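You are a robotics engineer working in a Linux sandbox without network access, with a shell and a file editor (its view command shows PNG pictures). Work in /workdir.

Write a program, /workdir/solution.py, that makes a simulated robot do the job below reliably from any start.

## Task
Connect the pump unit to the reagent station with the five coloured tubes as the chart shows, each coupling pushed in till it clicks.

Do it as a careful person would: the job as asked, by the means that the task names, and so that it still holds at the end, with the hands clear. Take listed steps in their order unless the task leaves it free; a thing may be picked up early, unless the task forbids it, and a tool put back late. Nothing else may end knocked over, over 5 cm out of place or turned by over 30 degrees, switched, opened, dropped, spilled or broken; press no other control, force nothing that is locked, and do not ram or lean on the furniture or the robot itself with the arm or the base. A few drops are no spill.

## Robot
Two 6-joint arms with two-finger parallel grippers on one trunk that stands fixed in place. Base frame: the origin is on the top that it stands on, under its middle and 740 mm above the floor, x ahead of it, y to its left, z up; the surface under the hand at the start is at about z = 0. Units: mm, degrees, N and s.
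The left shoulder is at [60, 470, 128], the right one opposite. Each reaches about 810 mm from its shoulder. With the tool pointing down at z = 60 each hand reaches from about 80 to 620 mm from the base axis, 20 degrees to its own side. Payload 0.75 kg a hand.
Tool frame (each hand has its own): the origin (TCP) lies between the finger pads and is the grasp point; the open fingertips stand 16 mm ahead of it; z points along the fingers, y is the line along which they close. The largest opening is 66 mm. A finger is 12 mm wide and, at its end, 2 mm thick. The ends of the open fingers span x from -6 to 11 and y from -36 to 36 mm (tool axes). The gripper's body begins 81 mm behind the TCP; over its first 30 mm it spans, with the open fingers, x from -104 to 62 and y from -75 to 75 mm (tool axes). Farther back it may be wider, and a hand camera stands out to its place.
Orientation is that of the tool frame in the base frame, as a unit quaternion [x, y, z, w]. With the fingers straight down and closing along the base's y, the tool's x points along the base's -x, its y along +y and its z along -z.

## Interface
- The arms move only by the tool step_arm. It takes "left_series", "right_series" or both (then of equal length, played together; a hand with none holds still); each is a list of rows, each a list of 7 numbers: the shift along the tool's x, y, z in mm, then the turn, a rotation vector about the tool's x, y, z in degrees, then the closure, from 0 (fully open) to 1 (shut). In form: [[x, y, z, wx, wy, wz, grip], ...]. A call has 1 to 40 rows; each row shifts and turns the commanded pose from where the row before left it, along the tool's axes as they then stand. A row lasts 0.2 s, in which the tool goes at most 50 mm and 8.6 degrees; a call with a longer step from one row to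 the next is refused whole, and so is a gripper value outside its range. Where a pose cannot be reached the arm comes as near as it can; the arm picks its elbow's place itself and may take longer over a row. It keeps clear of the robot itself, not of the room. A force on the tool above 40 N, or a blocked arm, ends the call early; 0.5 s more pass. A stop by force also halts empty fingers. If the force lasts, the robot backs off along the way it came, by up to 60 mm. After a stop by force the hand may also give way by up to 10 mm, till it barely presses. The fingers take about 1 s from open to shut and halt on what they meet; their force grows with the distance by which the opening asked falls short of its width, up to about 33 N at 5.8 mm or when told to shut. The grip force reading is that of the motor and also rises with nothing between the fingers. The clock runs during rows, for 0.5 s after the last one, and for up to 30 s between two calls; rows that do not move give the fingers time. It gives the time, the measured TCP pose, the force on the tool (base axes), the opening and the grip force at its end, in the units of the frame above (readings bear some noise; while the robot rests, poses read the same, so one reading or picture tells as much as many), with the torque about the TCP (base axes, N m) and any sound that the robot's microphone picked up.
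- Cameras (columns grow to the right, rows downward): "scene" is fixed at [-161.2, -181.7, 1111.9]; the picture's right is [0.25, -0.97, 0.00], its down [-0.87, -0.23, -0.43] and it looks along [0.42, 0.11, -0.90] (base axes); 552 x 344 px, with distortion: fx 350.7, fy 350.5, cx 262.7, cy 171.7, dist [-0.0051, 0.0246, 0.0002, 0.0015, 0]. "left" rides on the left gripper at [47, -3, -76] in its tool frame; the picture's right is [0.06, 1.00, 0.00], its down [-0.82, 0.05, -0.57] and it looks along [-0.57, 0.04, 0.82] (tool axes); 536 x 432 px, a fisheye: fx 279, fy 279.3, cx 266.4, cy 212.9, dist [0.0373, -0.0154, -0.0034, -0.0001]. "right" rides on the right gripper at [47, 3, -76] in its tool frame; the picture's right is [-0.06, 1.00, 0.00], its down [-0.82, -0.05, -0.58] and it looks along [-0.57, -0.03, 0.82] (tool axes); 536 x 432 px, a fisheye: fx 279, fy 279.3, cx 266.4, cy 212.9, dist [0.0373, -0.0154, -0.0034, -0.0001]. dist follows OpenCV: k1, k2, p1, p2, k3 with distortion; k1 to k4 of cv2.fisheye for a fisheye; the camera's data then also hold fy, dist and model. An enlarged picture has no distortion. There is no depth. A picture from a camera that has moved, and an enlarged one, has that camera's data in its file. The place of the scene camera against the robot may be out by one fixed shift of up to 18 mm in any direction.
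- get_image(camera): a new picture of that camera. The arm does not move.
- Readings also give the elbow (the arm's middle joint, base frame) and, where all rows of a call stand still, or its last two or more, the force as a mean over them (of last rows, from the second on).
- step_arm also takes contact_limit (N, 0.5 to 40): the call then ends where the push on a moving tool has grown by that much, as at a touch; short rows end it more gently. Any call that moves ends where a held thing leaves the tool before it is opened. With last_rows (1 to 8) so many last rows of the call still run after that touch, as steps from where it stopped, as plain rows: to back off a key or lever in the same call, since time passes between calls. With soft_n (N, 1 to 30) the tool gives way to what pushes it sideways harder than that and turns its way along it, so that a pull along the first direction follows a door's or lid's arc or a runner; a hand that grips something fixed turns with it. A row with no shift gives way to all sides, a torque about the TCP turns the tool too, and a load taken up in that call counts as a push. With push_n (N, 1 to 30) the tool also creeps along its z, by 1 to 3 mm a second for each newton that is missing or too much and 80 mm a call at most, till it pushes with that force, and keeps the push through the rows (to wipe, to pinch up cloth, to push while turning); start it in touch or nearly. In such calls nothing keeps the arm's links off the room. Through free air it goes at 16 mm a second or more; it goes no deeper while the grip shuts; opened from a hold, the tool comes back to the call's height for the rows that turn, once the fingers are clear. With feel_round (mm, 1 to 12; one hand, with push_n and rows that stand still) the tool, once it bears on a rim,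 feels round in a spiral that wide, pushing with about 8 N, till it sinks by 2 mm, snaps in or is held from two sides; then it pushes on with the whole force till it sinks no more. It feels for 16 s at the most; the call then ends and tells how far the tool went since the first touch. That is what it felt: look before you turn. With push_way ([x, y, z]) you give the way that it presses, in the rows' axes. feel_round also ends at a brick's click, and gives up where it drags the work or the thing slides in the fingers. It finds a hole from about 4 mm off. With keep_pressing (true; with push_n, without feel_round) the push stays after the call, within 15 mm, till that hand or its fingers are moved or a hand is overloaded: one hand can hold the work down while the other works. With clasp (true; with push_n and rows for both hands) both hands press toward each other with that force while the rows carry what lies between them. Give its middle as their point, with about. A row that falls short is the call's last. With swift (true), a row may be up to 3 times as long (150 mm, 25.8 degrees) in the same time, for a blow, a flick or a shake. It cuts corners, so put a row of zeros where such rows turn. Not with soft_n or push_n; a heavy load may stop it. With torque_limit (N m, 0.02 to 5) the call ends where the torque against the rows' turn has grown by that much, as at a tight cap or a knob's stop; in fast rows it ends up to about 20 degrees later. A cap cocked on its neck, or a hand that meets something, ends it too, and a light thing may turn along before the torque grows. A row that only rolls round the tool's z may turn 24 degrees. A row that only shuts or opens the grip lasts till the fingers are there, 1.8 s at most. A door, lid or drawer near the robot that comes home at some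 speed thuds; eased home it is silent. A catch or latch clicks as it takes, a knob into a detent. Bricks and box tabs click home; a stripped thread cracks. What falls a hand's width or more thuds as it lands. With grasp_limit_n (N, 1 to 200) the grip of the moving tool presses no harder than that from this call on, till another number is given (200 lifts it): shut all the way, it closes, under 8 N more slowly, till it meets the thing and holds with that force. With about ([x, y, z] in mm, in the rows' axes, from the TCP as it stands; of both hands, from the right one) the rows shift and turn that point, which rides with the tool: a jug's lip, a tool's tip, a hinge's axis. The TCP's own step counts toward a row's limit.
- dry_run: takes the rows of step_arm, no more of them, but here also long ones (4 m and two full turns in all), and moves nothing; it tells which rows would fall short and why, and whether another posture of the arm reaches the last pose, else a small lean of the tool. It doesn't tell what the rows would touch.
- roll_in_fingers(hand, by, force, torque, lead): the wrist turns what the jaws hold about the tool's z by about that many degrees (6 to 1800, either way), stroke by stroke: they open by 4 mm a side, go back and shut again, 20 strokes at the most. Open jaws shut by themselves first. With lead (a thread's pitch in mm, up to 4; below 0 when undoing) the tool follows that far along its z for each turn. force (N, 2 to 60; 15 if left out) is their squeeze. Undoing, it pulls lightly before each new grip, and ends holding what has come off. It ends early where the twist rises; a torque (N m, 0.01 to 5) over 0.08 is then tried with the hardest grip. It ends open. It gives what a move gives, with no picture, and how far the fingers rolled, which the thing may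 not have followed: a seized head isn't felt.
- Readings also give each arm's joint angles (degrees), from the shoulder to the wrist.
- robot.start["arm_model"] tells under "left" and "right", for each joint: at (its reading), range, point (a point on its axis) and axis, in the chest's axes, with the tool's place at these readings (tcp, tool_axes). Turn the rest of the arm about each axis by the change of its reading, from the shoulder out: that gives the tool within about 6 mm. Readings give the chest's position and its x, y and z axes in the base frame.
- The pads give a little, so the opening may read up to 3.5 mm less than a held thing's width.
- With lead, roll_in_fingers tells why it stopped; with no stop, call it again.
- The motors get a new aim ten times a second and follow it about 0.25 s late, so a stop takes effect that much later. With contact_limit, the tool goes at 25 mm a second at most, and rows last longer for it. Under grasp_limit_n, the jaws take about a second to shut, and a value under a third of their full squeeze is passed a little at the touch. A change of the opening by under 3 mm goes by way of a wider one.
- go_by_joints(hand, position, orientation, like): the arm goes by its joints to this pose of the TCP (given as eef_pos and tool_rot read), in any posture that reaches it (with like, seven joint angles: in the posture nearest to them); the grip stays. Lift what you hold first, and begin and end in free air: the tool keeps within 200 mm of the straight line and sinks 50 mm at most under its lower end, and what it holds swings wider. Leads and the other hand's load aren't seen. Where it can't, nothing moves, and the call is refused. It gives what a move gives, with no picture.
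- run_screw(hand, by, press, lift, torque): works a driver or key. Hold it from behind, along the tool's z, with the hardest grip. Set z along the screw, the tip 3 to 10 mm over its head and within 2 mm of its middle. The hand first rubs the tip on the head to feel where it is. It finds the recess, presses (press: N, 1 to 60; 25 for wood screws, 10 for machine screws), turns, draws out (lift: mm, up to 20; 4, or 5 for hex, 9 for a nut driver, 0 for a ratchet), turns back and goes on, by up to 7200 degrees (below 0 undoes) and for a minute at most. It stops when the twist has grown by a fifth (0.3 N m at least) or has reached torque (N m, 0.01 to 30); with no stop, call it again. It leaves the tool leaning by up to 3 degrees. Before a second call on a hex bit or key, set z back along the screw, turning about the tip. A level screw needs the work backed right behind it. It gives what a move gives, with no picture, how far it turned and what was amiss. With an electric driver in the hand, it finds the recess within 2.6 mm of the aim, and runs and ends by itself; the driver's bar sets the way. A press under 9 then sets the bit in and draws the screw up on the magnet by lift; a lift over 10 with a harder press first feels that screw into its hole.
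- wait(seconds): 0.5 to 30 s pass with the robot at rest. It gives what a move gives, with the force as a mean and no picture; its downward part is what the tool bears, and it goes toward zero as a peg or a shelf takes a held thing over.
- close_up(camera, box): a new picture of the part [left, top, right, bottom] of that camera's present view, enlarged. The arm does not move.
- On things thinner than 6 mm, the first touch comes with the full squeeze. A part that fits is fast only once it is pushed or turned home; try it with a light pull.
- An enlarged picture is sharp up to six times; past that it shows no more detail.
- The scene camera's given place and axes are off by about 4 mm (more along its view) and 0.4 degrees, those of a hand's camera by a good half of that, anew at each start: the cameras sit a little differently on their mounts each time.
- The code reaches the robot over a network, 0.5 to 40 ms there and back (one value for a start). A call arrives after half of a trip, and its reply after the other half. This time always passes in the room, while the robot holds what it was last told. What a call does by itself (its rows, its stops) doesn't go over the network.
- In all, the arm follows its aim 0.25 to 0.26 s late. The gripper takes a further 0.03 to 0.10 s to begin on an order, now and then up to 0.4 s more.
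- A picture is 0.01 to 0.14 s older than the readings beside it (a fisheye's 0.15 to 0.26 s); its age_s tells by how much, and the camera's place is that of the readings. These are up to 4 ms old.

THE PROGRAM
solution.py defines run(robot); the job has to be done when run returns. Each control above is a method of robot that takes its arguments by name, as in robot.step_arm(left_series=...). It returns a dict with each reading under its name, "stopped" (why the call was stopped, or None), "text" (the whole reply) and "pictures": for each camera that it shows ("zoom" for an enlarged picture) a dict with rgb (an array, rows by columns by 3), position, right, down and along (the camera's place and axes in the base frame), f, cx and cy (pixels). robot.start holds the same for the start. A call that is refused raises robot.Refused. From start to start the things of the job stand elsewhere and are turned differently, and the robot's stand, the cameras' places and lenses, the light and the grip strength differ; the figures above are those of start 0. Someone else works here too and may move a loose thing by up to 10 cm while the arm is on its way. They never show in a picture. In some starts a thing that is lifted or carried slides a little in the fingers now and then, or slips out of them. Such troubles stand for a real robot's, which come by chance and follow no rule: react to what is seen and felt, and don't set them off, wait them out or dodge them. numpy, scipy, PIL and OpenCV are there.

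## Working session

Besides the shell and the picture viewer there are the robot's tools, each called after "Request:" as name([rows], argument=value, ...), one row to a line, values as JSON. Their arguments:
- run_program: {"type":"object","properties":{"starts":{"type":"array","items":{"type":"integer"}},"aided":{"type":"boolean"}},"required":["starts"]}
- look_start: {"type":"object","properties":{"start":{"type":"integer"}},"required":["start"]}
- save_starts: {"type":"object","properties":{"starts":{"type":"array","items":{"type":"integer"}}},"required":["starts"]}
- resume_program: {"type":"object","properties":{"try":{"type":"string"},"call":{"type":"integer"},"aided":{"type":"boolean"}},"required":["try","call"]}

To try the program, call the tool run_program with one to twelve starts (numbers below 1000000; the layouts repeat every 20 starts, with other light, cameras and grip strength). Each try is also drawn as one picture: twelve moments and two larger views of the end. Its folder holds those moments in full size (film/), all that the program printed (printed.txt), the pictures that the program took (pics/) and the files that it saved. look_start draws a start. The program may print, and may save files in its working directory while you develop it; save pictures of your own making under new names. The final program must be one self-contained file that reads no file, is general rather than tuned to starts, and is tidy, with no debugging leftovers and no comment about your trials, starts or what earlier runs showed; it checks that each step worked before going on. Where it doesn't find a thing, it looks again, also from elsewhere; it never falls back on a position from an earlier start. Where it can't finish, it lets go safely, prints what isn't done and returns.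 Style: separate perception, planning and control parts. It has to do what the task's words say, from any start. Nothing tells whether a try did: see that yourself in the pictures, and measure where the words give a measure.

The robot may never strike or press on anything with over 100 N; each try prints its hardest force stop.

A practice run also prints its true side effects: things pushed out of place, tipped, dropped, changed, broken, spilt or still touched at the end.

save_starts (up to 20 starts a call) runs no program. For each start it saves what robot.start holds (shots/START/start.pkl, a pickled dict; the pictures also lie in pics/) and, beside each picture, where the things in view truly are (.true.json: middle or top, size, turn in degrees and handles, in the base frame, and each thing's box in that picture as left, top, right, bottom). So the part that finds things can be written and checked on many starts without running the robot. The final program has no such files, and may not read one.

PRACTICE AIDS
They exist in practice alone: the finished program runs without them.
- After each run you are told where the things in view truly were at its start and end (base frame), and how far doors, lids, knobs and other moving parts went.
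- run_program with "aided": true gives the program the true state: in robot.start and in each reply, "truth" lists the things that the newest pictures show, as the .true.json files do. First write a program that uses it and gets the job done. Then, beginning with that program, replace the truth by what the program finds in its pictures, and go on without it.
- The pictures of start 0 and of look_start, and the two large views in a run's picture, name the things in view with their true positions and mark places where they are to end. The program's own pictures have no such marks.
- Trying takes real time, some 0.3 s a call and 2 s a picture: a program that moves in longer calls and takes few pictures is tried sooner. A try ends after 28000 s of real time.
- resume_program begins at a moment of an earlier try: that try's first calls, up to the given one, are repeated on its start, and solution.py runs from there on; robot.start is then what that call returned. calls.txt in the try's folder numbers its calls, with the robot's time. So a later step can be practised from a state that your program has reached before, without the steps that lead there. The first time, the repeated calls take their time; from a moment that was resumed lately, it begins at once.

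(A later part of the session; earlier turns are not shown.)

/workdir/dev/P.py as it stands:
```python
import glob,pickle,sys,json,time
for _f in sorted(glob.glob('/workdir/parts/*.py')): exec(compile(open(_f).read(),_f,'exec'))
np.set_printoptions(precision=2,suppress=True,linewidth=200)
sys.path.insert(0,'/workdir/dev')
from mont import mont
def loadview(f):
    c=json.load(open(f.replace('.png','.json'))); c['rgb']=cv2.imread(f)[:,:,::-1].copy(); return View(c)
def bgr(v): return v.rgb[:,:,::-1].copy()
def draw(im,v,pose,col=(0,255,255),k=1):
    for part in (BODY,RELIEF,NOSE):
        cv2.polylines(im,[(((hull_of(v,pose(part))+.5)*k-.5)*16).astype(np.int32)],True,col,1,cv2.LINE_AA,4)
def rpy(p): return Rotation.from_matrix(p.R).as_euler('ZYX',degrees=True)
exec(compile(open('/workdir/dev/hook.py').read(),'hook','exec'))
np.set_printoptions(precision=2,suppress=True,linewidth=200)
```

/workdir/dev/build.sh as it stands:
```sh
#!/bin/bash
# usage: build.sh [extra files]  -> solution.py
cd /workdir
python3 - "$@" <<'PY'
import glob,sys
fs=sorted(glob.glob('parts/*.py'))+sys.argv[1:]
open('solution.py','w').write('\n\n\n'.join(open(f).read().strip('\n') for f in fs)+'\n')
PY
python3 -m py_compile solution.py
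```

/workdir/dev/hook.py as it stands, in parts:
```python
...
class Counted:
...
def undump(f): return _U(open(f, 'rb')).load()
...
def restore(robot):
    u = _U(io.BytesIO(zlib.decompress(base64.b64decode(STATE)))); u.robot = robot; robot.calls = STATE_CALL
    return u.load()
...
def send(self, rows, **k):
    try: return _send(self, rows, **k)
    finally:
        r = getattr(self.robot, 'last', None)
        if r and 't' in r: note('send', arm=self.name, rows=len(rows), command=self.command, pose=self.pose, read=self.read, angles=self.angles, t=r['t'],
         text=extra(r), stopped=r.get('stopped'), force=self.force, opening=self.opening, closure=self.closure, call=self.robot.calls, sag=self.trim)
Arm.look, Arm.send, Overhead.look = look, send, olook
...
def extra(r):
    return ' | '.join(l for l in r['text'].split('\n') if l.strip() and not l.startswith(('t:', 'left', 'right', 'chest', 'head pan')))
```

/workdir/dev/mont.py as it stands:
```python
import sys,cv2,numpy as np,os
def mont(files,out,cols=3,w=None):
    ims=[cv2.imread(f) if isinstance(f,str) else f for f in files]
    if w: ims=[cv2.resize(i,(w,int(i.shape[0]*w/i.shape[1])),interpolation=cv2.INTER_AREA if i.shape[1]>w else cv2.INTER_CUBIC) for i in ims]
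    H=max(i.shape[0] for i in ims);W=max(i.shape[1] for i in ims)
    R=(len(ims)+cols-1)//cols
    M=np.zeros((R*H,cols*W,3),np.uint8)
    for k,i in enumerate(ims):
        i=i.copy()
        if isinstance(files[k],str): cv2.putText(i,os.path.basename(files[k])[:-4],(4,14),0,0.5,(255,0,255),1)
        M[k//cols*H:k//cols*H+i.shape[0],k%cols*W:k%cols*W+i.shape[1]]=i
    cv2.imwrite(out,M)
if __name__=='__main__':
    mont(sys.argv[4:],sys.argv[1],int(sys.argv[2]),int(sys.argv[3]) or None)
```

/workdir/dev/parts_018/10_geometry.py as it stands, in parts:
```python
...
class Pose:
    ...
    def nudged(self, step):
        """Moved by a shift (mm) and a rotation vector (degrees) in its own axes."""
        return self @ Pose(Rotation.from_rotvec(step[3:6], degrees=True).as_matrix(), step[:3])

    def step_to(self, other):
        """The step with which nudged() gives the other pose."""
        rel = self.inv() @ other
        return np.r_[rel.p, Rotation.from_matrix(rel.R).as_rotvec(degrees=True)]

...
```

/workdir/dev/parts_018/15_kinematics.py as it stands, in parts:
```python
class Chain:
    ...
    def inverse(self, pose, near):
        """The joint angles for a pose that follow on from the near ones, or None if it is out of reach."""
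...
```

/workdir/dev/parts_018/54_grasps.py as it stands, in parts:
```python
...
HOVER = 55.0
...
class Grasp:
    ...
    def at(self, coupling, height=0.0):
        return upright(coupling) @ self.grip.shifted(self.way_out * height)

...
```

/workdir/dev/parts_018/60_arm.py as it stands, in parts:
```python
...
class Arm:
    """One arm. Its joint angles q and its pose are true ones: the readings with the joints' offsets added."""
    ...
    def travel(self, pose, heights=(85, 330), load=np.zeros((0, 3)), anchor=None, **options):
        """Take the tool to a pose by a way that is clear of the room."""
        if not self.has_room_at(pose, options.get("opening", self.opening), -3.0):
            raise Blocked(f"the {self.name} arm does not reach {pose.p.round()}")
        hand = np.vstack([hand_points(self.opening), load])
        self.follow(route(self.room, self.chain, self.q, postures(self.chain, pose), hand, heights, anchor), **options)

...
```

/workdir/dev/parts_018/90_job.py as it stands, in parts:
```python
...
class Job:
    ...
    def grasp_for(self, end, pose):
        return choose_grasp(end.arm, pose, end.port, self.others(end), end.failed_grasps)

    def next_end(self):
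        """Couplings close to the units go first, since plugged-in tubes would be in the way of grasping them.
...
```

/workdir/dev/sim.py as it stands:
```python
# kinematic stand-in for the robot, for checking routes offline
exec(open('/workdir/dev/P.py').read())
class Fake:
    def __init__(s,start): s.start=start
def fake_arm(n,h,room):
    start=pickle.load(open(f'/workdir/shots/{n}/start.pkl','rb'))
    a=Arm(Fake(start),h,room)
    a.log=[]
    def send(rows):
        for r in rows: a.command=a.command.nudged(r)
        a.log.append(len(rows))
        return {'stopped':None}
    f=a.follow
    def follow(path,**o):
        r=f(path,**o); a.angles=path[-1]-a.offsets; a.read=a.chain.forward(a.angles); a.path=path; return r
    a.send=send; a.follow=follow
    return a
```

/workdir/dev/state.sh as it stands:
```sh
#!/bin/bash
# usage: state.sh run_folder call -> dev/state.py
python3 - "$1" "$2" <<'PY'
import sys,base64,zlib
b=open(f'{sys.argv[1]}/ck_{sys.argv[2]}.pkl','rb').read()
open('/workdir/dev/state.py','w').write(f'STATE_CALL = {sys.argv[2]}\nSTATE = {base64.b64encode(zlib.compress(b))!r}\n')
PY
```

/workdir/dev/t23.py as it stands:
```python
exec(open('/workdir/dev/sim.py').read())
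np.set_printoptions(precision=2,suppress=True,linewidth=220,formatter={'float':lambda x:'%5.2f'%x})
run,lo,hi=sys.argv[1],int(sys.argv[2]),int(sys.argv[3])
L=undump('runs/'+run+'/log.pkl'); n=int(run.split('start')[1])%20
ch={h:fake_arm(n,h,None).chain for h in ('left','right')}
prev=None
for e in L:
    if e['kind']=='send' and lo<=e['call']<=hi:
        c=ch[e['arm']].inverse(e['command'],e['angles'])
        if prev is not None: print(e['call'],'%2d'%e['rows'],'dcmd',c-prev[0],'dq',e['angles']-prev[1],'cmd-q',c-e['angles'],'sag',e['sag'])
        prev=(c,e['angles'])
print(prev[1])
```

```bash
cd /workdir && python3 dev/t23.py 018_start17 170 256 | cut -c1-12,95-220; python3 - <<'E'
exec(open('/workdir/dev/P.py').read())
L=undump('runs/018_start17/log.pkl')
for e in L:
    if e['kind']=='send' and 205<e['call']<245: print(e['call'],e['t'],e['rows'],e['read'].p,e['command'].p-e['read'].p,e['angles'],e['text'])
E
```

```text
171  2 dcmd -q [-5.43 -0.57 -2.25 -3.37  0.35 -0.49] sag [-0.04  0.33 -0.37  0.22  0.27 -0.35]
172  2 dcmd -q [-6.19 -0.65 -2.34 -3.91  0.50 -0.14] sag [-0.04  0.33 -0.37  0.22  0.27 -0.35]
173  3 dcmd -q [ 1.56 -0.71 -0.44  1.11  0.16  0.11] sag [-0.04  0.33 -0.37  0.22  0.27 -0.35]
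174  2 dcmd -q [ 0.06 -0.72 -0.74 -0.20  0.38  0.15] sag [-0.04  0.33 -0.37  0.22  0.27 -0.35]
175  3 dcmd -q [ 2.75 -1.82  0.50  1.59  1.72  0.46] sag [-0.04  0.33 -0.37  0.22  0.27 -0.35]
176  6 dcmd -q [ 0.42 -1.30 -0.19  0.03  0.13  0.29] sag [ 0.60  0.16 -0.08  0.60  0.60 -0.19]
177  2 dcmd -q [-0.16 -0.04 -0.40 -0.27  0.29  0.26] sag [ 0.47  0.19 -0.08  0.46  0.43 -0.12]
178  2 dcmd -q [-0.24 -0.18 -1.15 -0.29 -0.22  0.29] sag [ 0.36  0.22 -0.11  0.35  0.39 -0.08]
180  3 dcmd -q [ 0.36 -0.03 -1.53 -0.14  0.36 -0.34] sag [ 0.25  0.20 -0.13  0.26  0.21 -0.05]
181  3 dcmd -q [-0.38 -0.12 -1.48 -0.13  0.08 -0.77] sag [ 0.23  0.23 -0.25  0.25  0.22 -0.21]
182  2 dcmd -q [-0.36 -0.20 -1.35 -0.13  0.01 -0.57] sag [ 0.12  0.23 -0.33  0.26  0.17 -0.30]
183  2 dcmd -q [-0.41 -0.38 -1.24 -0.15  0.13 -0.35] sag [ 0.05  0.21 -0.34  0.24  0.12 -0.31]
184  2 dcmd -q [-0.35 -0.40 -1.20 -0.37  0.13  0.28] sag [-0.01  0.19 -0.36  0.23  0.12 -0.27]
185  2 dcmd -q [-0.39 -0.43 -0.30 -0.23 -0.14  0.01] sag [-0.04  0.18 -0.31  0.15  0.12 -0.18]
186  3 dcmd -q [-0.51 -0.28 -0.88 -0.85 -0.32  0.07] sag [-0.07  0.17 -0.28  0.15  0.03 -0.20]
187  2 dcmd -q [-1.56 -0.70 -1.26 -1.12 -0.03  0.14] sag [-0.07  0.17 -0.28  0.15  0.03 -0.20]
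188  2 dcmd -q [-2.66 -0.69 -1.50 -1.77  0.51 -0.15] sag [-0.07  0.17 -0.28  0.15  0.03 -0.20]
189  2 dcmd -q [-4.28 -0.73 -1.65 -2.89  0.21 -0.14] sag [-0.07  0.17 -0.28  0.15  0.03 -0.20]
190  2 dcmd -q [-5.06 -0.76 -1.97 -3.07  0.76  0.01] sag [-0.07  0.17 -0.28  0.15  0.03 -0.20]
191  3 dcmd -q [ 1.55 -0.59 -0.87  1.33  0.47 -0.41] sag [-0.07  0.17 -0.28  0.15  0.03 -0.20]
192  2 dcmd -q [ 0.02 -0.60 -1.18  0.22  0.71 -0.10] sag [-0.07  0.17 -0.28  0.15  0.03 -0.20]
193  3 dcmd -q [ 0.03 -0.61 -1.17  0.02  0.52 -0.20] sag [-0.07  0.17 -0.28  0.15  0.03 -0.20]
194  4 dcmd -q [ 0.34 -1.19 -1.35 -0.13  0.10 -0.27] sag [-0.07  0.17 -0.28  0.15  0.03 -0.20]
195 11 dcmd 0.30] cmd-q [ 0.24 -0.63  0.01 -0.06 -0.20  0.29] sag [-0.02  0.23 -0.29  0.11  0.02 -0.15]
202 10 dcmd 0] cmd-q [ 0.51  0.31 -1.33 -0.10  0.27  0.50] sag [ 0.13 -0.00  0.13  0.04 -0.05  0.06]
204  4 dcmd -q [-0.22  0.29 -0.18 -0.12 -0.16  0.56] sag [ 0.17  0.13 -0.04  0.10 -0.01  0.12]
206  5 dcmd -q [-0.40  0.59 -0.19 -0.24 -0.25  0.36] sag [ 0.13  0.23 -0.08  0.12 -0.06  0.17]
207  2 dcmd -q [-0.42  0.38 -0.73 -0.45 -0.55  0.78] sag [ 0.13  0.23 -0.08  0.12 -0.06  0.17]
208  2 dcmd -q [-0.43  0.36  0.12 -0.54 -0.62  0.86] sag [ 0.13  0.23 -0.08  0.12 -0.06  0.17]
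209  3 dcmd -q [-0.25  0.13 -0.03 -0.53 -0.51  0.56] sag [ 0.13  0.23 -0.08  0.12 -0.06  0.17]
210  4 dcmd md-q [ 0.12 -0.65 -1.24  0.01  0.18 -0.28] sag [ 0.13  0.23 -0.08  0.12 -0.06  0.17]
211  8 dcmd 0] cmd-q [ 0.26 -0.41 -0.14 -0.50  0.13  0.68] sag [ 0.05  0.28 -0.15  0.11 -0.02  0.11]
212  4 dcmd -q [ 0.93  0.12  0.05 -0.84  0.13  1.13] sag [ 0.19  0.30 -0.11 -0.06  0.06  0.36]
214  3 dcmd -q [ 0.44  0.08 -1.03 -0.76  0.42  0.77] sag [ 0.34  0.26 -0.03 -0.22  0.10  0.51]
215  3 dcmd -q [ 0.39  0.14 -1.20 -0.72  0.43  0.75] sag [ 0.44  0.23 -0.04 -0.31  0.23  0.60]
216  2 dcmd -q [ 0.13 -0.09 -0.95 -0.20  0.27  0.30] sag [ 0.50  0.22 -0.10 -0.37  0.32  0.60]
217  2 dcmd -q [ 0.37 -0.63 -0.82 -0.95  0.05  1.49] sag [ 0.46  0.15 -0.06 -0.25  0.31  0.59]
218  3 dcmd -q [ 0.02 -0.04 -1.14 -0.11  0.03  0.45] sag [ 0.51  0.18 -0.04 -0.46  0.26  0.60]
219  2 dcmd -q [-0.14 -0.27 -1.41 -0.07  0.29 -0.30] sag [ 0.51  0.18 -0.04 -0.46  0.26  0.60]
220  2 dcmd -q [-0.86 -0.45 -1.86 -0.69 -0.18 -0.18] sag [ 0.51  0.18 -0.04 -0.46  0.26  0.60]
221  2 dcmd -q [-1.14 -0.50 -2.17 -2.29 -0.39  0.94] sag [ 0.51  0.18 -0.04 -0.46  0.26  0.60]
222  2 dcmd -q [ 1.08 -0.21 -0.01  0.45  0.55  0.48] sag [ 0.51  0.18 -0.04 -0.46  0.26  0.60]
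223  2 dcmd -q [ 0.50 -0.30 -0.63 -0.48  0.32  0.90] sag [ 0.51  0.18 -0.04 -0.46  0.26  0.60]
224  3 dcmd -q [ 0.50 -0.35 -0.63 -0.48  0.04  0.90] sag [ 0.51  0.18 -0.04 -0.46  0.26  0.60]
225  4 dcmd md-q [ 0.60 -0.61 -0.79 -0.68 -0.09  0.44] sag [ 0.51  0.18 -0.04 -0.46  0.26  0.60]
226  8 dcmd 0] cmd-q [-0.64 -0.78  0.60  0.15 -0.80 -0.57] sag [ 0.46  0.18  0.06 -0.51  0.16  0.60]
233 16 dcmd 0] cmd-q [ 4.49  1.25  3.08 -1.55 -1.49 10.22] sag [ 0.21 -0.08  0.54 -0.34 -0.14  0.33]
235  4 dcmd md-q [ 4.16  1.92  2.50 -2.48 -1.90 10.54] sag [ 0.60  0.33  0.60 -0.60 -0.58  0.60]
237  2 dcmd -q [ 3.92  1.71  2.53 -2.50 -2.09 10.27] sag [ 0.60  0.60  0.60 -0.60 -0.60  0.60]
238  2 dcmd -q [ 3.92  1.67  2.55 -2.50 -2.12 10.27] sag [ 0.60  0.60  0.60 -0.60 -0.60  0.60]
239  2 dcmd -q [ 3.92  1.67  2.54 -2.51 -2.13 10.27] sag [ 0.60  0.60  0.60 -0.60 -0.60  0.60]
240  7 dcmd -q [ 3.45  1.74  2.79 -3.32 -2.43 10.55] sag [ 0.60  0.60  0.60 -0.60 -0.60  0.60]
241  2 dcmd -q [ 3.45  1.72  2.78 -3.32 -2.41 10.55] sag [ 0.60  0.60  0.60 -0.60 -0.60  0.60]
242  2 dcmd -q [ 3.46  1.70  2.75 -3.32 -2.40 10.55] sag [ 0.60  0.60  0.60 -0.60 -0.60  0.60]
243  3 dcmd -q [ 3.27  1.73  2.72 -3.20 -2.40 10.35] sag [ 0.60  0.60  0.60 -0.60 -0.60  0.60]
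244  4 dcmd d-q [ 4.49  0.21  2.35 -2.48 -1.49 10.72] sag [ 0.60  0.60  0.60 -0.60 -0.60  0.60]
245 15 dcmd .10] cmd-q [ 3.66  0.88  2.01 -9.87  2.41 11.28] sag [ 0.60  0.60  0.60 -0.60 -0.60  0.60]
246  5 dcmd -q [ 3.25  1.50  2.74 -10.51  2.50 12.19] sag [ 0.60  0.60  0.60 -0.60  0.31  0.60]
247  2 dcmd -q [ 2.94  1.49  2.51 -9.72  2.59 11.29] sag [ 0.60  0.60  0.60 -0.60  0.60  0.60]
248  2 dcmd -q [ 2.92  1.44  2.54 -9.71  2.49 11.19] sag [ 0.60  0.60  0.60 -0.60  0.60  0.60]
250  3 dcmd -q [ 2.66 -0.34  2.07 -10.47  1.77 11.20] sag [ 0.60  0.60  0.60 -0.60  0.60  0.60]
251  3 dcmd -q [ 2.70  0.82  2.40 -10.04  2.03 11.32] sag [ 0.60  0.60  0.60 -0.60  0.60  0.60]
252  3 dcmd -q [ 2.71  0.54  2.14 -10.47  1.99 11.70] sag [ 0.60  0.60  0.60 -0.60  0.60  0.60]
253  3 dcmd -q [ 3.06  0.55  2.27 -10.54  1.99 11.83] sag [ 0.60  0.60  0.60 -0.60  0.60  0.60]
254  3 dcmd -q [ 3.04  0.58  2.43 -10.45  1.54 11.76] sag [ 0.60  0.60  0.60 -0.60  0.60  0.60]
255  2 dcmd -q [ 2.94  0.59  2.43 -10.44  1.43 11.69] sag [ 0.60  0.60  0.60 -0.60  0.60  0.60]
256  2 dcmd -q [ 2.88  0.51  2.41 -10.43  1.33 11.62] sag [ 0.60  0.60  0.60 -0.60  0.60  0.60]
[64.73  7.71
206 330.1 5 [ 326.6 -295.4   22.2] [ 1.96 -0.81 -2.32] [ 53.18   6.36 133.88 -48.91  46.27 139.9 ] 
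207 331.0 2 [ 326.9 -295.2   22.1] [5.06 3.47 0.73] [ 53.19   6.57 133.61 -48.7   46.57 139.4 ] 
208 331.9 2 [ 326.8 -295.2   22.1] [ 1.76 -1.01 -2.22] [ 53.2    6.59 133.57 -48.6   46.64 139.4 ] 
209 333.4 3 [ 326.5 -296.8   20.3] [ 2.06  0.59 -0.42] [ 53.03   6.82 133.72 -48.61  46.53 139.7 ] 
210 334.8 4 [ 318.6 -300.9   74.6] [4.29 6.55 8.83] [ 53.92  -3.16 132.4  -42.29  54.47 130.2 ] 
211 336.9 8 [ 296.4 -311.3   99.4] [0.73 1.05 3.25] [ 48.96 -20.63 142.61 -34.41  41.03  71.7 ] 
212 338.3 4 [ 296.3 -311.1   71.3] [-1.49  2.74 -0.01] [ 48.94 -16.33 145.48 -39.53  35.49  78.6 ] 
214 339.5 3 [ 312.7 -311.2   72.3] [4.13 4.82 5.72] [ 46.24 -14.64 144.38 -41.92  33.    77.6 ] 
215 340.6 3 [ 318.8 -311.7   72. ] [4.97 5.25 6.28] [ 45.04 -13.79 143.66 -41.8   32.37  76.4 ] 
216 341.6 2 [ 322.9 -310.5   72.9] [4.06 3.85 5.73] [ 44.79 -13.15 142.97 -42.31  32.41  76.3 ] 
217 342.5 2 [ 322.5 -311.6   73.3] [4.39 5.04 8.69] [ 44.42 -13.4  142.93 -41.21  32.46  75.  ] 
218 343.6 3 [ 328.8 -311.4   72.2] [5.25 4.88 6.54] [ 43.64 -12.28 142.29 -42.22  31.81  75.3 ] 
219 344.8 2 [ 333.9 -311.8   72.3] [6.91 4.45 9.18] [ 42.9  -11.73 141.97 -43.21  31.07  75.3 ] 
220 345.7 2 [ 338.4 -311.9   72.2] [12.34  4.   13.6 ] [ 42.38 -11.12 141.59 -44.21  30.61  75.2 ] 
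221 346.6 2 [ 339.6 -312.1   72.4] [16.92  3.83 17.43] [ 42.21 -11.01 141.49 -44.4   30.5   74.6 ] heard: snap
222 347.5 2 [ 339.5 -311.7   72.3] [-3.82  3.7   0.49] [ 42.28 -11.01 141.55 -44.61  30.39  74.7 ] 
223 348.5 2 [ 339.5 -312.    72.3] [2.22 4.03 5.44] [ 42.22 -11.03 141.56 -44.5   30.39  74.3 ] 
224 350.2 3 [ 339.3 -313.    71.9] [2.42 5.03 5.84] [ 42.22 -10.98 141.56 -44.5   30.67  74.3 ] 
225 351.6 4 [ 309.9 -312.4  119.2] [2.5  5.58 8.7 ] [ 48.   -21.57 140.11 -36.1   42.99  67.9 ] 
226 353.7 8 [ 308.7 -471.   324.9] [-1.03 -2.31  0.39] [  0.87 -18.72  90.6   -1.42 107.11   1.5 ] 
233 361.0 16 [ 197.8 -396.4   83.7] [ -8.98  -4.55 -10.14] [ 57.18  -7.2  138.99 -22.43  84.6  148.5 ] 
235 362.4 4 [ 194.  -390.8   45.8] [ -6.1   -4.4  -10.32] [ 56.41  -4.97 143.07 -20.8   72.83 149.2 ] 
237 363.4 2 [ 193.3 -390.7   45.5] [ -5.46  -4.4  -10.22] [ 56.48  -4.87 143.07 -20.65  72.87 149.2 ] 
238 364.4 2 [ 193.3 -390.7   45.5] [ -5.46  -4.4  -10.22] [ 56.48  -4.83 143.05 -20.65  72.9  149.2 ] 
239 365.3 2 [ 193.2 -390.8   45.5] [ -5.36  -4.3  -10.22] [ 56.48  -4.83 143.06 -20.64  72.92 149.2 ] 
240 367.2 7 [ 191.1 -387.8   27.3] [ -3.91  -7.6  -10.14] [ 56.95  -1.09 143.8  -20.44  68.79 150.8 ] 
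241 368.2 2 [ 191.1 -387.8   27.2] [ -3.91  -7.6  -10.04] [ 56.95  -1.07 143.8  -20.44  68.77 150.8 ] 
242 369.1 2 [ 191.  -388.    27.1] [-3.81 -7.4  -9.94] [ 56.94  -1.05 143.83 -20.45  68.77 150.8 ] 
243 370.6 3 [ 191.  -387.8   27.2] [ -3.81  -7.6  -10.04] [ 57.14  -1.08 143.86 -20.57  68.76 151.  ] 
244 372.0 4 [ 195.8 -389.4   82.8] [-4.2  -0.63 -6.45] [ 55.9  -10.91 139.6  -19.9   81.41 145.2 ] 
```

```bash
cd /workdir && ls runs/018_start17 | tr '\n' ' ' | head -c 600; echo; python3 - <<'E'
s=open('dev/hook.py').read()
s=s.replace("not l.startswith(('t:', 'left', 'right', 'chest', 'head pan')))","not l.startswith(('t:', 'left_', 'right_', 'chest', 'head pan')))")
s=s.replace("force=self.force, opening","force=self.force, torque=np.array(r[self.name + '_wrist_torque']), opening")
open('dev/hook.py','w').write(s)
E
cat > dev/x1.py <<'E'
def run(robot):
    robot = Counted(robot)
    job = restore(robot)
    end = job.next_end(); arm = end.arm
    print(end)
    grasp, _ = job.grasp_for(end, end.pose)
    _s = Arm.send
    def send(self, rows, **k):
        c = self.command; q = self.angles
        for r in rows:
            c = c.nudged(r); q = self.chain.inverse(c, q); print(np.round(r, 1), q)
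        r = _s(self, rows, **k); print(r['text']); return r
    Arm.send = send
    arm.travel(grasp.at(end.pose, HOVER), opening=grasp.opening)
    print(arm.command.step_to(arm.read))
E
dev/state.sh runs/018_start17 232; dev/build.sh dev/hook.py dev/state.py dev/x1.py
```

```text
calls.txt ck_101.pkl ck_147.pkl ck_201.pkl ck_232.pkl ck_39.pkl ck_512.pkl ck_544.pkl ck_578.pkl ck_617.pkl ck_646.pkl ck_69.pkl ck_701.pkl film film.png log.pkl pics printed.txt solution.py 
```

Request:
resume_program(try="018_start17", call=232)

```text
start 17: the program ran to its end; ended at 358 s after 1 calls; force stops 0; side effects: none; picture: runs/019_start17/film.png
truly, at the start (base frame, mm): blue tube middle [204.0, 33.0, 3.0]; blue coupling middle [160.0, 318.0, 8.0], turned -81.0 degrees; blue coupling middle [248.0, -252.0, 8.0], turned -89.0 degrees; green tube middle [171.0, -120.0, 3.0]; green coupling middle [154.0, 167.0, 8.0], turned -58.0 degrees; green coupling middle [189.0, -408.0, 8.0], turned -66.0 degrees; red tube middle [297.0, -99.0, 3.0]; red coupling middle [285.0, 188.0, 8.0], turned 11.0 degrees; red coupling middle [323.0, -384.0, 8.0], turned 151.0 degrees; yellow tube middle [113.0, 3.0, 3.0]; yellow coupling middle [82.0, 290.0, 8.0], turned -58.0 degrees; yellow coupling middle [145.0, -283.0, 8.0], turned -100.0 degrees; black tube middle [331.0, 14.0, 3.0]; black coupling middle [339.0, 302.0, 8.0], turned 42.0 degrees; black coupling middle [337.0, -273.0, 8.0], turned 116.0 degrees
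truly, at the end (base frame, mm): blue tube middle [187.0, 55.0, 18.0]; blue coupling middle [161.0, 323.0, 8.0], turned 11.0 degrees; blue coupling middle [347.0, -102.0, 60.0], turned 43.0 degrees; green tube middle [145.0, -125.0, 3.0]; green coupling middle [152.0, 158.0, 8.0], turned 150.0 degrees; green coupling middle [189.0, -408.0, 8.0], turned 61.0 degrees; red tube middle [208.0, -90.0, 27.0]; red coupling middle [347.0, 2.0, 60.0], turned 97.0 degrees; red coupling middle [348.0, -210.0, 60.0], turned 106.0 degrees; yellow tube middle [112.0, 3.0, 3.0]; yellow coupling middle [82.0, 290.0, 8.0], turned 90.0 degrees; yellow coupling middle [145.0, -283.0, 8.0], turned 120.0 degrees; black tube middle [234.0, -133.0, 26.0]; black coupling middle [347.0, 56.0, 60.0], turned 92.0 degrees; black coupling middle [347.0, -318.0, 60.0], turned 120.0 degrees
the green coupling for the station
[-0.5 15.2 20.8  2.3  3.1  6.5] [  5.2 -18.1  94.2  -3.3 105.4  12. ]
[ 2.1 12.9 19.   2.2  1.7  6.3] [  9.  -17.3  97.5  -4.7 103.9  22.1]
[ 4.8 12.7 18.7  2.7  1.1  6.2] [ 13.  -16.4 100.8  -6.1 102.3  32.3]
[ 7.4 11.8 18.4  3.   0.4  6.2] [ 16.9 -15.6 104.1  -7.6 100.8  42.6]
[ 9.8 10.3 18.   3.1 -0.3  6.2] [ 21.  -14.7 107.5  -9.1  99.2  53. ]
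[11.7  8.2 17.5  3.  -1.1  6.1] [ 25.  -13.9 111.  -10.6  97.6  63.6]
[13.1  5.7 16.9  2.7 -1.9  6.1] [ 29.1 -13.  114.4 -12.1  96.   74.1]
[13.8  3.  16.3  2.2 -2.5  6. ] [ 33.2 -12.1 117.9 -13.6  94.4  84.7]
[13.8  0.2 15.7  1.6 -3.1  6. ] [ 37.3 -11.2 121.3 -15.1  92.7  95.4]
[13.2 -2.5 15.   0.9 -3.4  5.9] [ 41.4 -10.4 124.8 -16.6  91.1 106. ]
[11.9 -4.9 14.3  0.1 -3.7  5.8] [ 45.5  -9.5 128.3 -18.1  89.5 116.6]
[10.1 -6.9 13.7 -0.7 -3.7  5.8] [ 49.5  -8.6 131.8 -19.6  87.9 127.2]
[ 7.9 -8.4 13.  -1.5 -3.5  5.7] [ 53.6  -7.7 135.2 -21.   86.3 137.8]
[ 5.5 -9.2 12.4 -2.2 -3.2  5.7] [ 57.6  -6.8 138.6 -22.5  84.7 148.3]
[ 3.1 -9.5 11.9 -2.8 -2.8  5.7] [ 61.7  -5.9 142.1 -24.   83.1 158.7]
[0. 0. 0. 0. 0. 0.] [ 61.7  -5.9 142.1 -24.   83.1 158.7]
t: 357.6
left_eef_pos: [314.3, 465.8, 323.9]
left_tool_rot: [-0.024, 0.999, -0.01, 0.023]
left_wrist_force: [0.4, 0.3, -0.3]
left_wrist_torque: [0.01, -0.02, -0.05]
left_width: 65.9
left_finger_force: 0.1
left_joint angles: [0.1, -18.8, 0.0, 90.9, 1.1, 105.3, 3.1]
left_elbow: [21.4, 471.2, 429.8]
right_eef_pos: [198.4, -396.5, 83.7]
right_tool_rot: [0.61, 0.709, -0.26, 0.242]
right_wrist_force: [0.8, 0.0, 2.9]
right_wrist_torque: [-0.05, 0.11, 0.0]
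right_width: 33.8
right_finger_force: 0.1
right_joint angles: [57.1, -7.1, 0.0, 139.0, -22.5, 84.6, 148.1]
right_elbow: [70.1, -452.0, 433.7]
right hand out of reach, approached as far as the arm can: row 15 (row 15: the arm would meet the robot's body; short by 14.0 mm and 6.0 degrees)
right joints allow a turn about the tool's z of: [20.0, -320.0]
chest position: [-0.1, -0.1, 128.0]
chest axes: [[1.0, 0.0, 0.0], [0.0, 1.0, 0.0], [0.0, 0.0, 1.0]]
[-4.3 10.2 -9.5  3.1  2.9 -5.5]
```

```bash
cd /workdir && cat > dev/t27.py <<'E'
# where the command record jumps away from the measured pose
exec(open('/workdir/dev/P.py').read())
np.set_printoptions(precision=1,suppress=True,linewidth=250)
for b in sys.argv[1:]:
  for run in sorted(glob.glob('runs/'+b+'_*')):
    L=undump(run+'/log.pkl'); push=None; off={'left':False,'right':False}; n=0
    for e in L:
        k=e['kind']
        if k=='pick': push=None
        if k=='push': push=e
        if k=='pushed': push=None
        if k=='send' and not push and e['rows']>3:
            d=e['command'].step_to(e['read']); bad=np.linalg.norm(d[:3])>14 or np.linalg.norm(d[3:])>3.5
            if bad and not off[e['arm']]: print(run[5:],e['call'],e['arm'],e['rows'],e['read'].p,e['angles'],d,e['text'][:60])
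            off[e['arm']]=bad
E
python3 dev/t27.py 017 018; grep -n "POLE_RADIUS\|ARM_FEET\|FOOT_RADIUS" parts/*
```

```text
017_start10 73 left 4 [360.2  56.  109.6] [ 66.4  23.   88.7 -39.8  58.4  87. ] [12.2  6.1 16.2 -2.2  1.   1.1] 
017_start10 104 right 4 [ 367.1 -268.4  129.7] [ 45.4  -7.5 123.8 -32.4  46.1  57.9] [ 9.6 -4.8 10.3  1.1  1.5 -0.1] 
017_start10 121 left 13 [343.  115.2  87.9] [ 64.6  15.  105.1 -41.1  51.9  91.3] [13.1  6.9 11.1 -2.1  1.3  1.2] 
017_start10 137 left 4 [356.8 113.4 115.7] [ 63.1  13.  102.6 -40.5  52.9  86.1] [11.1  6.6 13.1 -1.9  1.3  0.7] 
017_start10 155 right 4 [ 315.6 -171.5   78.5] [ 63.2  30.   85.4 -28.   95.  140.2] [ 7.4 -4.7 14.7  1.4 -1.4 -0.7] 
017_start10 170 right 4 [363.8 -48.6 120.9] [ 67.7  24.   86.6 -44.2  60.6  83.5] [16.9 -5.2 16.4  1.9  1.5 -1. ] 
017_start10 213 right 13 [ 350.2 -208.9   95.8] [ 58.2   1.4 124.8 -51.9  43.9  89.8] [12.9 -1.1  5.8  0.9  1.3 -0.8] 
017_start10 226 right 4 [ 362.5 -211.3  120.3] [ 56.2  -0.8 122.2 -49.3  45.2  83.7] [12.4 -3.7  9.5  1.1  1.5 -0.6] 
017_start10 254 right 4 [ 364.3 -157.1  118.9] [ 60.5   7.1 112.1 -47.3  49.1  83.1] [13.8 -4.7 10.9  1.6  1.2 -0.8] 
017_start10 271 right 12 [ 347.9 -103.7   93.7] [ 66.6  16.7 103.6 -47.8  53.5  90.5] [12.   0.2  9.4  1.3  1.  -0.8] 
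017_start10 280 right 4 [ 350.2 -101.2   67.9] [ 66.4  19.4 105.3 -50.8  49.7  94.7] [ 9.7 -1.5 10.9  1.5  0.9 -0.7] 
017_start10 328 left 4 [354.4 168.2 113.3] [ 57.8   4.6 113.5 -36.9  47.2  79.9] [10.1  6.5 11.  -1.8  1.2  0.6] 
017_start2 65 left 4 [267.6   7.8  68.4] [ 73.2  30.7  78.6 -20.6  67.5  80.5] [ 7.5  4.7 13.1 -1.7  0.8  0.3] 
017_start2 190 right 4 [253.5 -94.7 120.1] [ 79.3   9.6 107.6 -43.7  60.8  98.6] [ 7.7 -6.2 11.3  2.2  0.7 -0.9] 
017_start2 218 left 4 [264.8 116.  114.9] [ 77.3   9.  109.5 -43.5  62.1  98.6] [ 7.7  6.2 13.1 -2.   0.6  1. ] 
017_start2 267 left 12 [249.2  61.5  90.2] [ 77.2  19.   96.  -31.6  64.2  91.5] [ 9.2  0.4 11.1 -1.6  0.6  0.7] 
017_start2 281 left 4 [266.5  61.5 115.6] [ 75.3  17.1  94.1 -32.   65.2  89.2] [ 8.1  7.4 15.4 -2.2  0.7  0.6] 
017_start2 332 left 4 [238.7 172.1  84.2] [ 79.2   2.3 125.  -45.6  56.8 107.7] [ 6.   9.1  9.4 -1.9  0.5  0.7] 
017_start2 374 left 4 [260.9 170.3 120.1] [ 75.1  -0.8 120.6 -42.9  59.5  97.9] [ 7.9  6.7  9.7 -2.   0.4  0.7] 
017_start2 403 right 4 [ 253.1 -149.7  118.2] [ 77.3   0.7 119.6 -44.4  57.3 101.3] [ 7.2 -8.5  8.9  1.9  0.5 -0.6] 
017_start4 121 left 4 [310.4  -2.1 119.1] [ 75.3  28.6  78.9 -42.1  65.5  88.5] [14.5  6.1 18.3 -2.2  1.1  1.3] 
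017_start4 169 left 4 [229.3 153.2  76.5] [ 71.7  28.2  88.  -18.1  98.5 155.3] [ 5.6  2.5 13.4 -1.1 -2.   0.6] 
017_start4 184 left 4 [308.5  52.1 120. ] [ 73.7  19.4  93.6 -43.9  61.3  90.3] [12.8  6.2 15.2 -2.   1.1  1.4] 
017_start4 201 right 14 [ 298.8 -108.3   89.9] [ 72.7  14.3 107.3 -45.4  57.7  98.8] [11.3 -0.7  8.9  1.3  0.7 -1. ] 
017_start4 214 right 4 [ 314.9 -106.3  117.3] [ 69.5  12.4 103.  -40.4  59.2  90.2] [12.2 -5.6 13.9  2.1  1.1 -1.1] 
017_start4 241 left 4 [308.5 104.7 121.8] [ 71.3  11.2 105.3 -44.3  58.1  92.3] [ 9.3  6.3 13.3 -2.   1.1  1.2] 
017_start4 339 right 4 [ 310.7 -161.1  124. ] [ 68.6   2.9 116.6 -47.2  55.6  92.7] [10.8 -5.2  9.   1.7  1.  -1.1] 
017_start4 382 left 4 [311.8 160.3 124.2] [ 67.    1.9 116.6 -43.9  53.   86.4] [ 8.   5.6 10.8 -1.9  1.1  0.9] 
017_start6 59 left 11 [302.1  53.4  90.2] [ 74.7  22.9  94.2 -44.6  61.7  99.5] [ 6.5  8.   9.7 -1.6  0.5  0.2] 
017_start6 72 left 4 [312.3  49.2 118.4] [ 73.3  21.   91.2 -42.8  63.   92.9] [13.8  5.  15.3 -2.1  0.7  1.1] 
017_start6 87 right 4 [ 306.8 -192.8   70.9] [ 60.1  11.9 109.  -24.6  65.6 167.7] [-2.5 -5.7 13.7  0.8 -1.9 -0.4] 
017_start6 100 right 11 [299.  -64.8  88.5] [ 73.5  21.5  95.1 -40.1  62.1  99.2] [11.2 -4.1 10.8  2.1  0.5 -1. ] 
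017_start6 116 right 4 [311.5 -60.8 111.8] [ 72.   20.3  92.1 -39.   63.4  93.3] [12.7 -6.3 15.8  2.3  0.8 -0.8] 
017_start6 137 right 4 [ 287.1 -170.8   79.8] [ 74.    6.8 123.9 -56.4  54.8 117.9] [ 9.9 -7.2  8.2  1.6  0.8 -1.2] 
017_start6 149 right 4 [ 250.6 -174.7   74. ] [ 73.2   3.7 122.2 -36.5  54.9 104.9] [ 9.9 -6.1  8.3  1.7  0.4 -1.2] 
017_start6 163 right 4 [ 311.5 -167.5  113.1] [ 66.2   2.7 117.3 -42.5  53.1  95.2] [10.2 -6.  10.8  1.9  0.7 -0.8] 
017_start6 209 left 4 [313.9 161.2 121.8] [ 68.1   2.7 117.6 -48.6  53.6  95.6] [ 9.7  6.4  9.8 -1.6  0.6  0.9] 
017_start6 299 left 4 [316.1 104.7 119.2] [ 70.5  11.9 105.1 -45.3  57.4  95.5] [11.3  6.6 12.9 -1.9  0.9  0.7] 
017_start6 328 right 4 [ 313.1 -114.4  117.8] [ 68.8  11.2 104.2 -38.8  59.1  93.2] [10.1 -5.8 13.7  2.2  0.9 -0.8] 
017_start8 61 left 4 [227.9 163.   69.3] [ 70.4  22.6  95.7 -15.9  89.2 147.9] [ 2.6  3.8 13.5 -1.2 -1.9  0.3] 
017_start8 90 left 4 [300.2   3.6 111. ] [ 74.5  27.9  79.4 -35.8  65.9  86.7] [16.8  6.6 18.3 -2.4  0.9  1.1] 
017_start8 154 left 4 [299.4 110.5 116.6] [ 70.5   9.  107.8 -39.9  55.2  90.6] [11.9  5.4 10.1 -1.8  0.9  0.6] 
017_start8 197 right 4 [ 319.1 -112.3  114. ] [ 68.9  11.8 105.  -42.1  57.4  87.3] [10.1 -5.6 14.7  1.6  1.1 -0.8] 
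017_start8 226 left 4 [302.3  54.1 112.5] [ 69.8  18.7  91.5 -28.8  60.5  83.2] [11.9  6.8 17.1 -2.4  0.8  0.7] 
017_start8 258 left 4 [298.8 218.9 112.9] [ 63.1  -8.1 129.8 -42.9  46.8  91.4] [ 7.6  6.7 10.6 -1.5  1.   0.4] 
017_start8 324 left 4 [296.8 166.2 117. ] [ 67.9   0.4 119.  -41.5  52.5  93.8] [10.3  8.3  8.7 -2.1  0.8  0.4] 
017_start8 353 right 4 [ 316.4 -164.8  115.7] [ 66.2   3.4 116.3 -43.7  53.8  88.3] [10.  -5.8 12.   1.6  0.9 -0.5] 
018_start0 48 right 4 [255.9 -91.2  62.5] [ 79.1  28.8  90.8 -37.8  80.6  -5.5] [-2.1  7.7 12.3 -0.7  1.3 -0.8] 
018_start0 79 right 4 [252.9 -48.3 119.9] [ 80.9  17.2  97.  -43.8  63.8  95.7] [12.6 -4.2 15.4  1.8  0.9 -1.2] 
018_start0 95 right 4 [ 255.7 -206.3   73.6] [ 59.3  -1.4 123.6 -12.2  52.4 152.5] [-7.1 -4.4 11.5  1.2 -1.5  0.1] 
018_start0 145 right 4 [ 254.3 -101.7  115.4] [ 79.9   9.1 110.4 -47.1  59.9 100.5] [11.1 -7.1 12.3  1.7  0.6 -1. ] 
018_start0 204 left 4 [268.9  99.4 123.6] [ 78.3   9.9 108.  -47.7  61.2  97.7] [10.6  6.1 13.8 -1.6  1.   1.3] 
018_start0 280 right 4 [252.6   4.6 121.4] [ 81.9  26.5  81.7 -41.8  68.9  92.9] [15.4 -6.4 17.6  2.   0.6 -1.2] 
018_start0 293 right 4 [ 179.6 -199.    85.5] [ 59.6  18.8 101.3   9.8  96.8 160.2] [ 1.   1.6 14.9  0.7 -1.9 -0.3] 
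018_start0 457 right 4 [ 251.4 -157.6  120.8] [ 77.3  -1.4 121.8 -45.2  56.5  95.9] [10.2 -5.2  9.1  1.6  0.6 -0.9] 
018_start11 62 right 14 [ 292.2 -148.4   96.7] [ 71.4   5.  119.6 -49.4  50.9 100.8] [11.4 -4.6  8.   1.6  0.8 -1.1] 
018_start11 77 right 4 [ 306.3 -149.7  122.2] [ 69.1   2.3 117.8 -48.   51.2  92.8] [10.1 -5.3 11.1  1.6  1.3 -0.9] 
018_start11 120 left 4 [303.2  45.3 119. ] [ 74.5  19.8  93.1 -43.7  60.9  89.7] [13.1  5.4 14.3 -2.   0.8  1.1] 
018_start11 154 right 4 [306.2 -43.7 130.4] [ 72.2  19.5  88.9 -35.8  63.1  82. ] [12.8 -4.5 16.5  2.3  1.3 -1.2] 
018_start11 230 left 4 [304.1 152.4 122.3] [ 68.6   1.8 117.6 -45.5  51.5  88.2] [ 9.7  6.  11.  -1.7  1.1  0.6] 
018_start11 260 right 4 [303.6 -97.3 122.2] [ 72.6  10.8 106.5 -47.   56.1  94.3] [12.9 -4.8 12.2  1.8  0.8 -1.1] 
018_start11 290 left 4 [304.7  98.5 119.8] [ 72.   11.1 105.9 -45.   56.3  90.1] [11.1  5.6 11.8 -1.6  1.2  1. ] 
018_start11 350 left 4 [303.2 206.4 123. ] [ 64.8  -6.8 127.6 -46.2  48.6  86.7] [ 9.1  5.8  9.  -1.4  1.2  0.4] 
018_start17 62 right 4 [ 308.9 -202.3  122.4] [ 61.4  -5.2 123.4 -36.7  49.3  80.7] [ 8.3 -5.5 10.2  1.7  1.3 -0.4] 
018_start17 94 left 4 [303.4  -5.3 118.4] [ 75.4  27.9  79.6 -40.1  64.1  91.9] [14.2  7.7 20.2 -2.3  0.7  1. ] 
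018_start17 110 left 4 [340.8 300.7  73.1] [ 24.5  -1.9 124.6  13.9  51.2 108.1] [-6.2  3.8 11.9 -1.8 -1.  -0.3] 
018_start17 140 left 4 [301.4  50.9 116.9] [ 73.8  17.8  96.2 -43.1  57.7  94.7] [13.9  8.3 16.  -2.   0.7  0.9] 
018_start17 194 right 4 [304.  -95.2 124. ] [ 74.4  12.6 105.5 -51.3  59.5 100.2] [11.5 -8.  11.5  1.9  0.8 -1.2] 
018_start17 233 right 16 [ 197.8 -396.4   83.7] [ 57.2  -7.2 139.  -22.4  84.6 148.5] [-4.2  9.7 -9.6  3.2  3.  -5.1] 
018_start17 571 left 4 [308.1 100.2 124.7] [ 67.9  10.2 102.6 -33.   56.4  86.1] [ 6.8  4.5 14.2 -2.1  0.8  0.5] stops so far: 1, the hardest at 40 N
018_start18 61 left 4 [308.  148.2  79.1] [ 62.9  37.6  72.5 -22.8 105.9 147.1] [ 8.   3.2 15.9 -1.6 -2.2  0.9] 
018_start18 80 left 4 [362.3  53.3 115.3] [ 66.9  22.8  88.9 -42.7  58.   82.3] [14.7  4.2 16.1 -2.   1.5  1.3] 
018_start18 112 right 4 [ 360.5 -212.   121.2] [ 55.9  -1.2 121.9 -46.9  45.5  85.3] [10.8 -4.6  8.5  1.2  1.2 -1. ] 
018_start18 143 left 4 [361.8 106.6 122.3] [ 64.   13.9 101.1 -43.8  53.9  80.1] [12.6  2.7 11.6 -1.9  1.6  1.1] 
018_start18 176 left 4 [349.6  -0.8  67.5] [ 70.6  35.9  75.8 -41.3  62.2  85.9] [11.3  3.5 16.1 -2.1  1.   1.3] 
018_start18 322 left 4 [365.1 160.6 117.4] [ 59.9   6.7 112.7 -46.9  48.5  83.3] [11.6  5.1 12.7 -1.6  1.6  1.2] 
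018_start18 353 right 4 [ 362.3 -158.9  116.8] [ 59.9   6.6 112.6 -45.1  48.2  85.7] [11.4 -6.  10.8  1.4  1.3 -0.6] 
018_start18 370 right 11 [ 352.9 -116.    87.8] [ 64.5  16.5 104.  -44.5  53.4  92.2] [  7.2 -15.6  10.9   2.9   1.2   0.2] 
018_start18 387 right 4 [ 358.  -103.9  117.4] [ 64.1  14.9  99.9 -41.6  55.   83.6] [ 13.2 -14.5  18.4   3.3   2.1  -0.5] 
018_start19 52 left 25 [268.8 137.   81. ] [ 70.4  31.2  82.5 -25.4  98.  144.2] [ 7.9  5.5 12.5 -1.1 -1.9  1.4] 
018_start19 58 left 4 [263.7 142.8  83.4] [ 68.9  31.9  80.8 -21.7 101.6 149.7] [ 8.9  3.6 12.  -0.9 -1.6  1.1] 
018_start19 74 left 4 [320.  120.  121.3] [ 69.3  10.3 106.7 -44.8  57.9  92.7] [ 9.8  6.4 12.3 -1.6  0.8  1. ] 
018_start19 116 left 4 [318.1  11.5 120.1] [ 74.1  29.1  77.4 -40.7  69.6  88.5] [14.2  5.2 17.5 -2.4  1.   1.5] 
018_start19 146 right 4 [312.7 -91.9 128.5] [ 69.   12.3  99.8 -36.   58.9  79.7] [ 9.9 -5.5 15.   2.1  1.1 -1.2] 
018_start19 176 right 4 [ 310.5 -194.5  124.2] [ 66.4  -4.1 126.2 -51.9  49.4  93.1] [ 9.9 -5.   9.5  1.6  1.  -0.8] 
018_start19 221 left 11 [305.8  64.5  95.8] [ 73.8  21.4  95.3 -44.   62.5  98.2] [12.1  0.6  9.  -1.3  0.7  0.8] 
018_start19 235 left 4 [320.6  65.6 121.4] [ 72.   19.5  93.1 -43.2  63.6  92.6] [11.6  6.  13.1 -2.1  1.   1.3] 
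018_start19 266 right 4 [ 308.8 -142.   125.2] [ 70.    3.9 115.8 -49.6  53.1  92.5] [10.2 -6.2 11.4  1.5  1.1 -1. ] 
018_start5 73 right 4 [ 363.9 -219.3  116.1] [ 54.3  -1.1 122.4 -45.6  44.6  83.6] [10.2 -7.2 10.4  2.   1.2 -0.5] 
018_start5 89 left 4 [353.3 118.2  77.4] [ 65.1  18.1 104.4 -47.   54.    6.7] [  5.6 -13.6  12.4   1.1   1.8   1.2] 
018_start5 106 left 4 [328.3 249.5  77.2] [ 37.   -4.8 128.4   6.9  38.3 125.6] [-8.3  7.4  9.  -1.6 -1.3 -0.2] 
018_start5 132 left 4 [355.   -9.5 118.5] [ 70.3  32.4  72.4 -40.4  64.   87. ] [16.6  4.9 19.9 -2.   1.3  1.3] 
018_start5 149 right 15 [ 346.5 -320.3   93.6] [ 38.2 -12.7 136.  -29.3  37.4  61.2] [11.8 -3.4  7.7  1.2  1.6 -0.5] 
018_start5 185 left 25 [302.1 133.7  72.5] [ 64.4  35.   75.8 -21.7  98.7 149.3] [ 7.   4.9 13.1 -1.  -1.9  1.6] 
018_start5 192 left 4 [299.6 135.2  72.7] [ 64.8  34.9  76.3 -22.1  99.  149.7] [ 7.7  4.4 15.  -1.2 -1.6  0.7] 
018_start5 206 left 4 [355.5  46.3 119.8] [ 67.6  22.3  88.7 -41.6  57.4  87.5] [12.5  6.4 16.4 -2.   1.5  0.9] 
018_start5 222 right 4 [ 312.4 -216.4   76.2] [ 55.6  26.3  90.6 -19.1  95.5 147.7] [ 4.2 -1.4 13.9  1.1 -1.6 -0.3] 
018_start5 238 right 4 [ 364.3 -108.3  121.8] [ 62.7  15.3  97.6 -38.5  57.4  82.6] [10.7 -5.7 15.2  2.3  1.3 -0.7] 
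018_start5 268 left 4 [353.3  98.4 119.7] [ 65.4  13.7 102.5 -45.2  51.9  90.6] [12.6  5.4 13.4 -1.7  1.2  1. ] 
018_start5 283 right 4 [ 209.  -205.8   75.1] [ 73.4  17.1 105.9 -19.6  89.5 149.2] [ 2.7 -1.9 13.7  1.4 -1.7 -0.2] 
018_start5 298 right 4 [ 361.1 -163.9  115.2] [ 58.8   6.2 112.3 -41.5  48.6  83.7] [12.1 -7.8 13.5  2.   1.5 -0.6] 
018_start5 328 left 4 [353.4 153.7 121.6] [ 61.5   5.5 113.2 -45.6  48.2  90.4] [11.6  6.1 10.9 -1.5  1.2  0.7] 
018_start5 389 left 4 [354.  207.9 125.5] [ 56.9  -2.7 123.1 -47.7  44.1  88.5] [ 9.5  6.5  8.3 -1.3  1.2  0.8] 
018_start7 50 right 4 [ 321.9 -242.4   72. ] [ 54.1   3.5 120.6 -28.3  55.6 153. ] [-5.4 -7.6 11.5  1.3 -1.7 -0.3] 
018_start7 183 left 4 [308.3   1.1 115.1] [ 75.2  28.5  79.4 -41.2  65.8  87.7] [14.5  6.  18.3 -2.2  1.1  1.4] 
018_start7 215 right 4 [ 305.  -105.7  115.9] [ 70.8  11.1 105.5 -41.5  57.3  90.8] [ 9.4 -7.5 12.2  2.1  1.  -0.7] 
018_start7 230 left 4 [309.5 129.6  75.1] [ 69.4  28.   88.8 -34.9  84.1 126.9] [ 7.6  5.7 13.1 -1.6 -0.8  1.2] 
018_start7 248 left 4 [310.5  52.3 115.5] [ 73.5  19.5  94.5 -44.5  59.9  92.5] [11.4  5.4 14.9 -1.8  1.1  0.9] 
018_start7 277 left 4 [312.5 109.7 119.6] [ 64.9  11.2 100.4 -26.1  59.5  74.3] [ 7.9  7.5 14.5 -2.   1.1  1.1] 
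018_start7 295 right 4 [ 281.  -157.9   87.4] [ 71.7   4.9 120.1 -44.7  52.4 100.6] [ 7.5 -7.6 10.4  2.   0.7 -0.5] 
018_start7 335 right 4 [ 305.6 -159.   118.7] [ 66.3   2.8 114.7 -37.7  54.6  87.7] [ 8.3 -7.3 10.6  2.1  1.  -0.5] 
018_start9 65 right 4 [ 211.5 -163.5   73.5] [ 84.    5.6 122.9 -43.   60.7 117.1] [ 6.5 -7.4 10.   2.   0.  -1.1] 
018_start9 125 right 4 [ 254.1 -158.4  112.3] [ 74.1   0.2 118.9 -37.2  57.   96.9] [ 8.2 -6.2  9.8  1.6  0.7 -0.5] stops so far: 1, the hardest at 46 N
018_start9 209 left 4 [255.7   1.  116.6] [ 81.1  26.8  81.6 -40.2  69.7  92.3] [ 7.6  3.  11.9 -1.6 -0.3  0.8] stops so far: 1, the hardest at 46 N
018_start9 252 right 4 [ 132.3 -117.8   64.9] [ 74.9  32.   83.4   6.5 102.3   6.3] [-4.2  0.1 14.8  0.1  2.3  0. ] stops so far: 1, the hardest at 46 N
018_start9 257 right 4 [ 159.8 -121.    60.9] [ 82.7  29.1  88.6 -15.9  95.2 -27.3] [-7.2  6.8 12.7 -1.1  1.6 -0.9] stops so far: 1, the hardest at 46 N
018_start9 262 right 4 [ 158.2 -106.9  116. ] [ 83.2  27.2  80.2 -16.3 104.8 150.6] [ 6.3 -2.1 12.8  1.4 -1.8 -0. ] stops so far: 1, the hardest at 46 N
parts/40_calibration.py:4:ARM_FEET = np.array([[60.0, 470.0], [60.0, -470.0]])
parts/40_calibration.py:5:FOOT_RADIUS = 100.0
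parts/40_calibration.py:6:POLE_RADIUS = 48.0
parts/40_calibration.py:11:    inside = np.all((xy > WORK_AREA[0]) & (xy < WORK_AREA[1]), axis=-1) & (np.linalg.norm(xy, axis=-1) > POLE_RADIUS)
parts/40_calibration.py:12:    return inside & (np.linalg.norm(xy[..., None, :] - ARM_FEET, axis=-1).min(-1) > FOOT_RADIUS - 20)
parts/50_room.py:65:        feet = np.linalg.norm(xy[..., None, :] - ARM_FEET, axis=-1).min(-1) - FOOT_RADIUS
parts/50_room.py:66:        return np.min([SIDE_WALLS + 8 - np.abs(points[..., 1]), np.linalg.norm(xy, axis=-1) - POLE_RADIUS,
```

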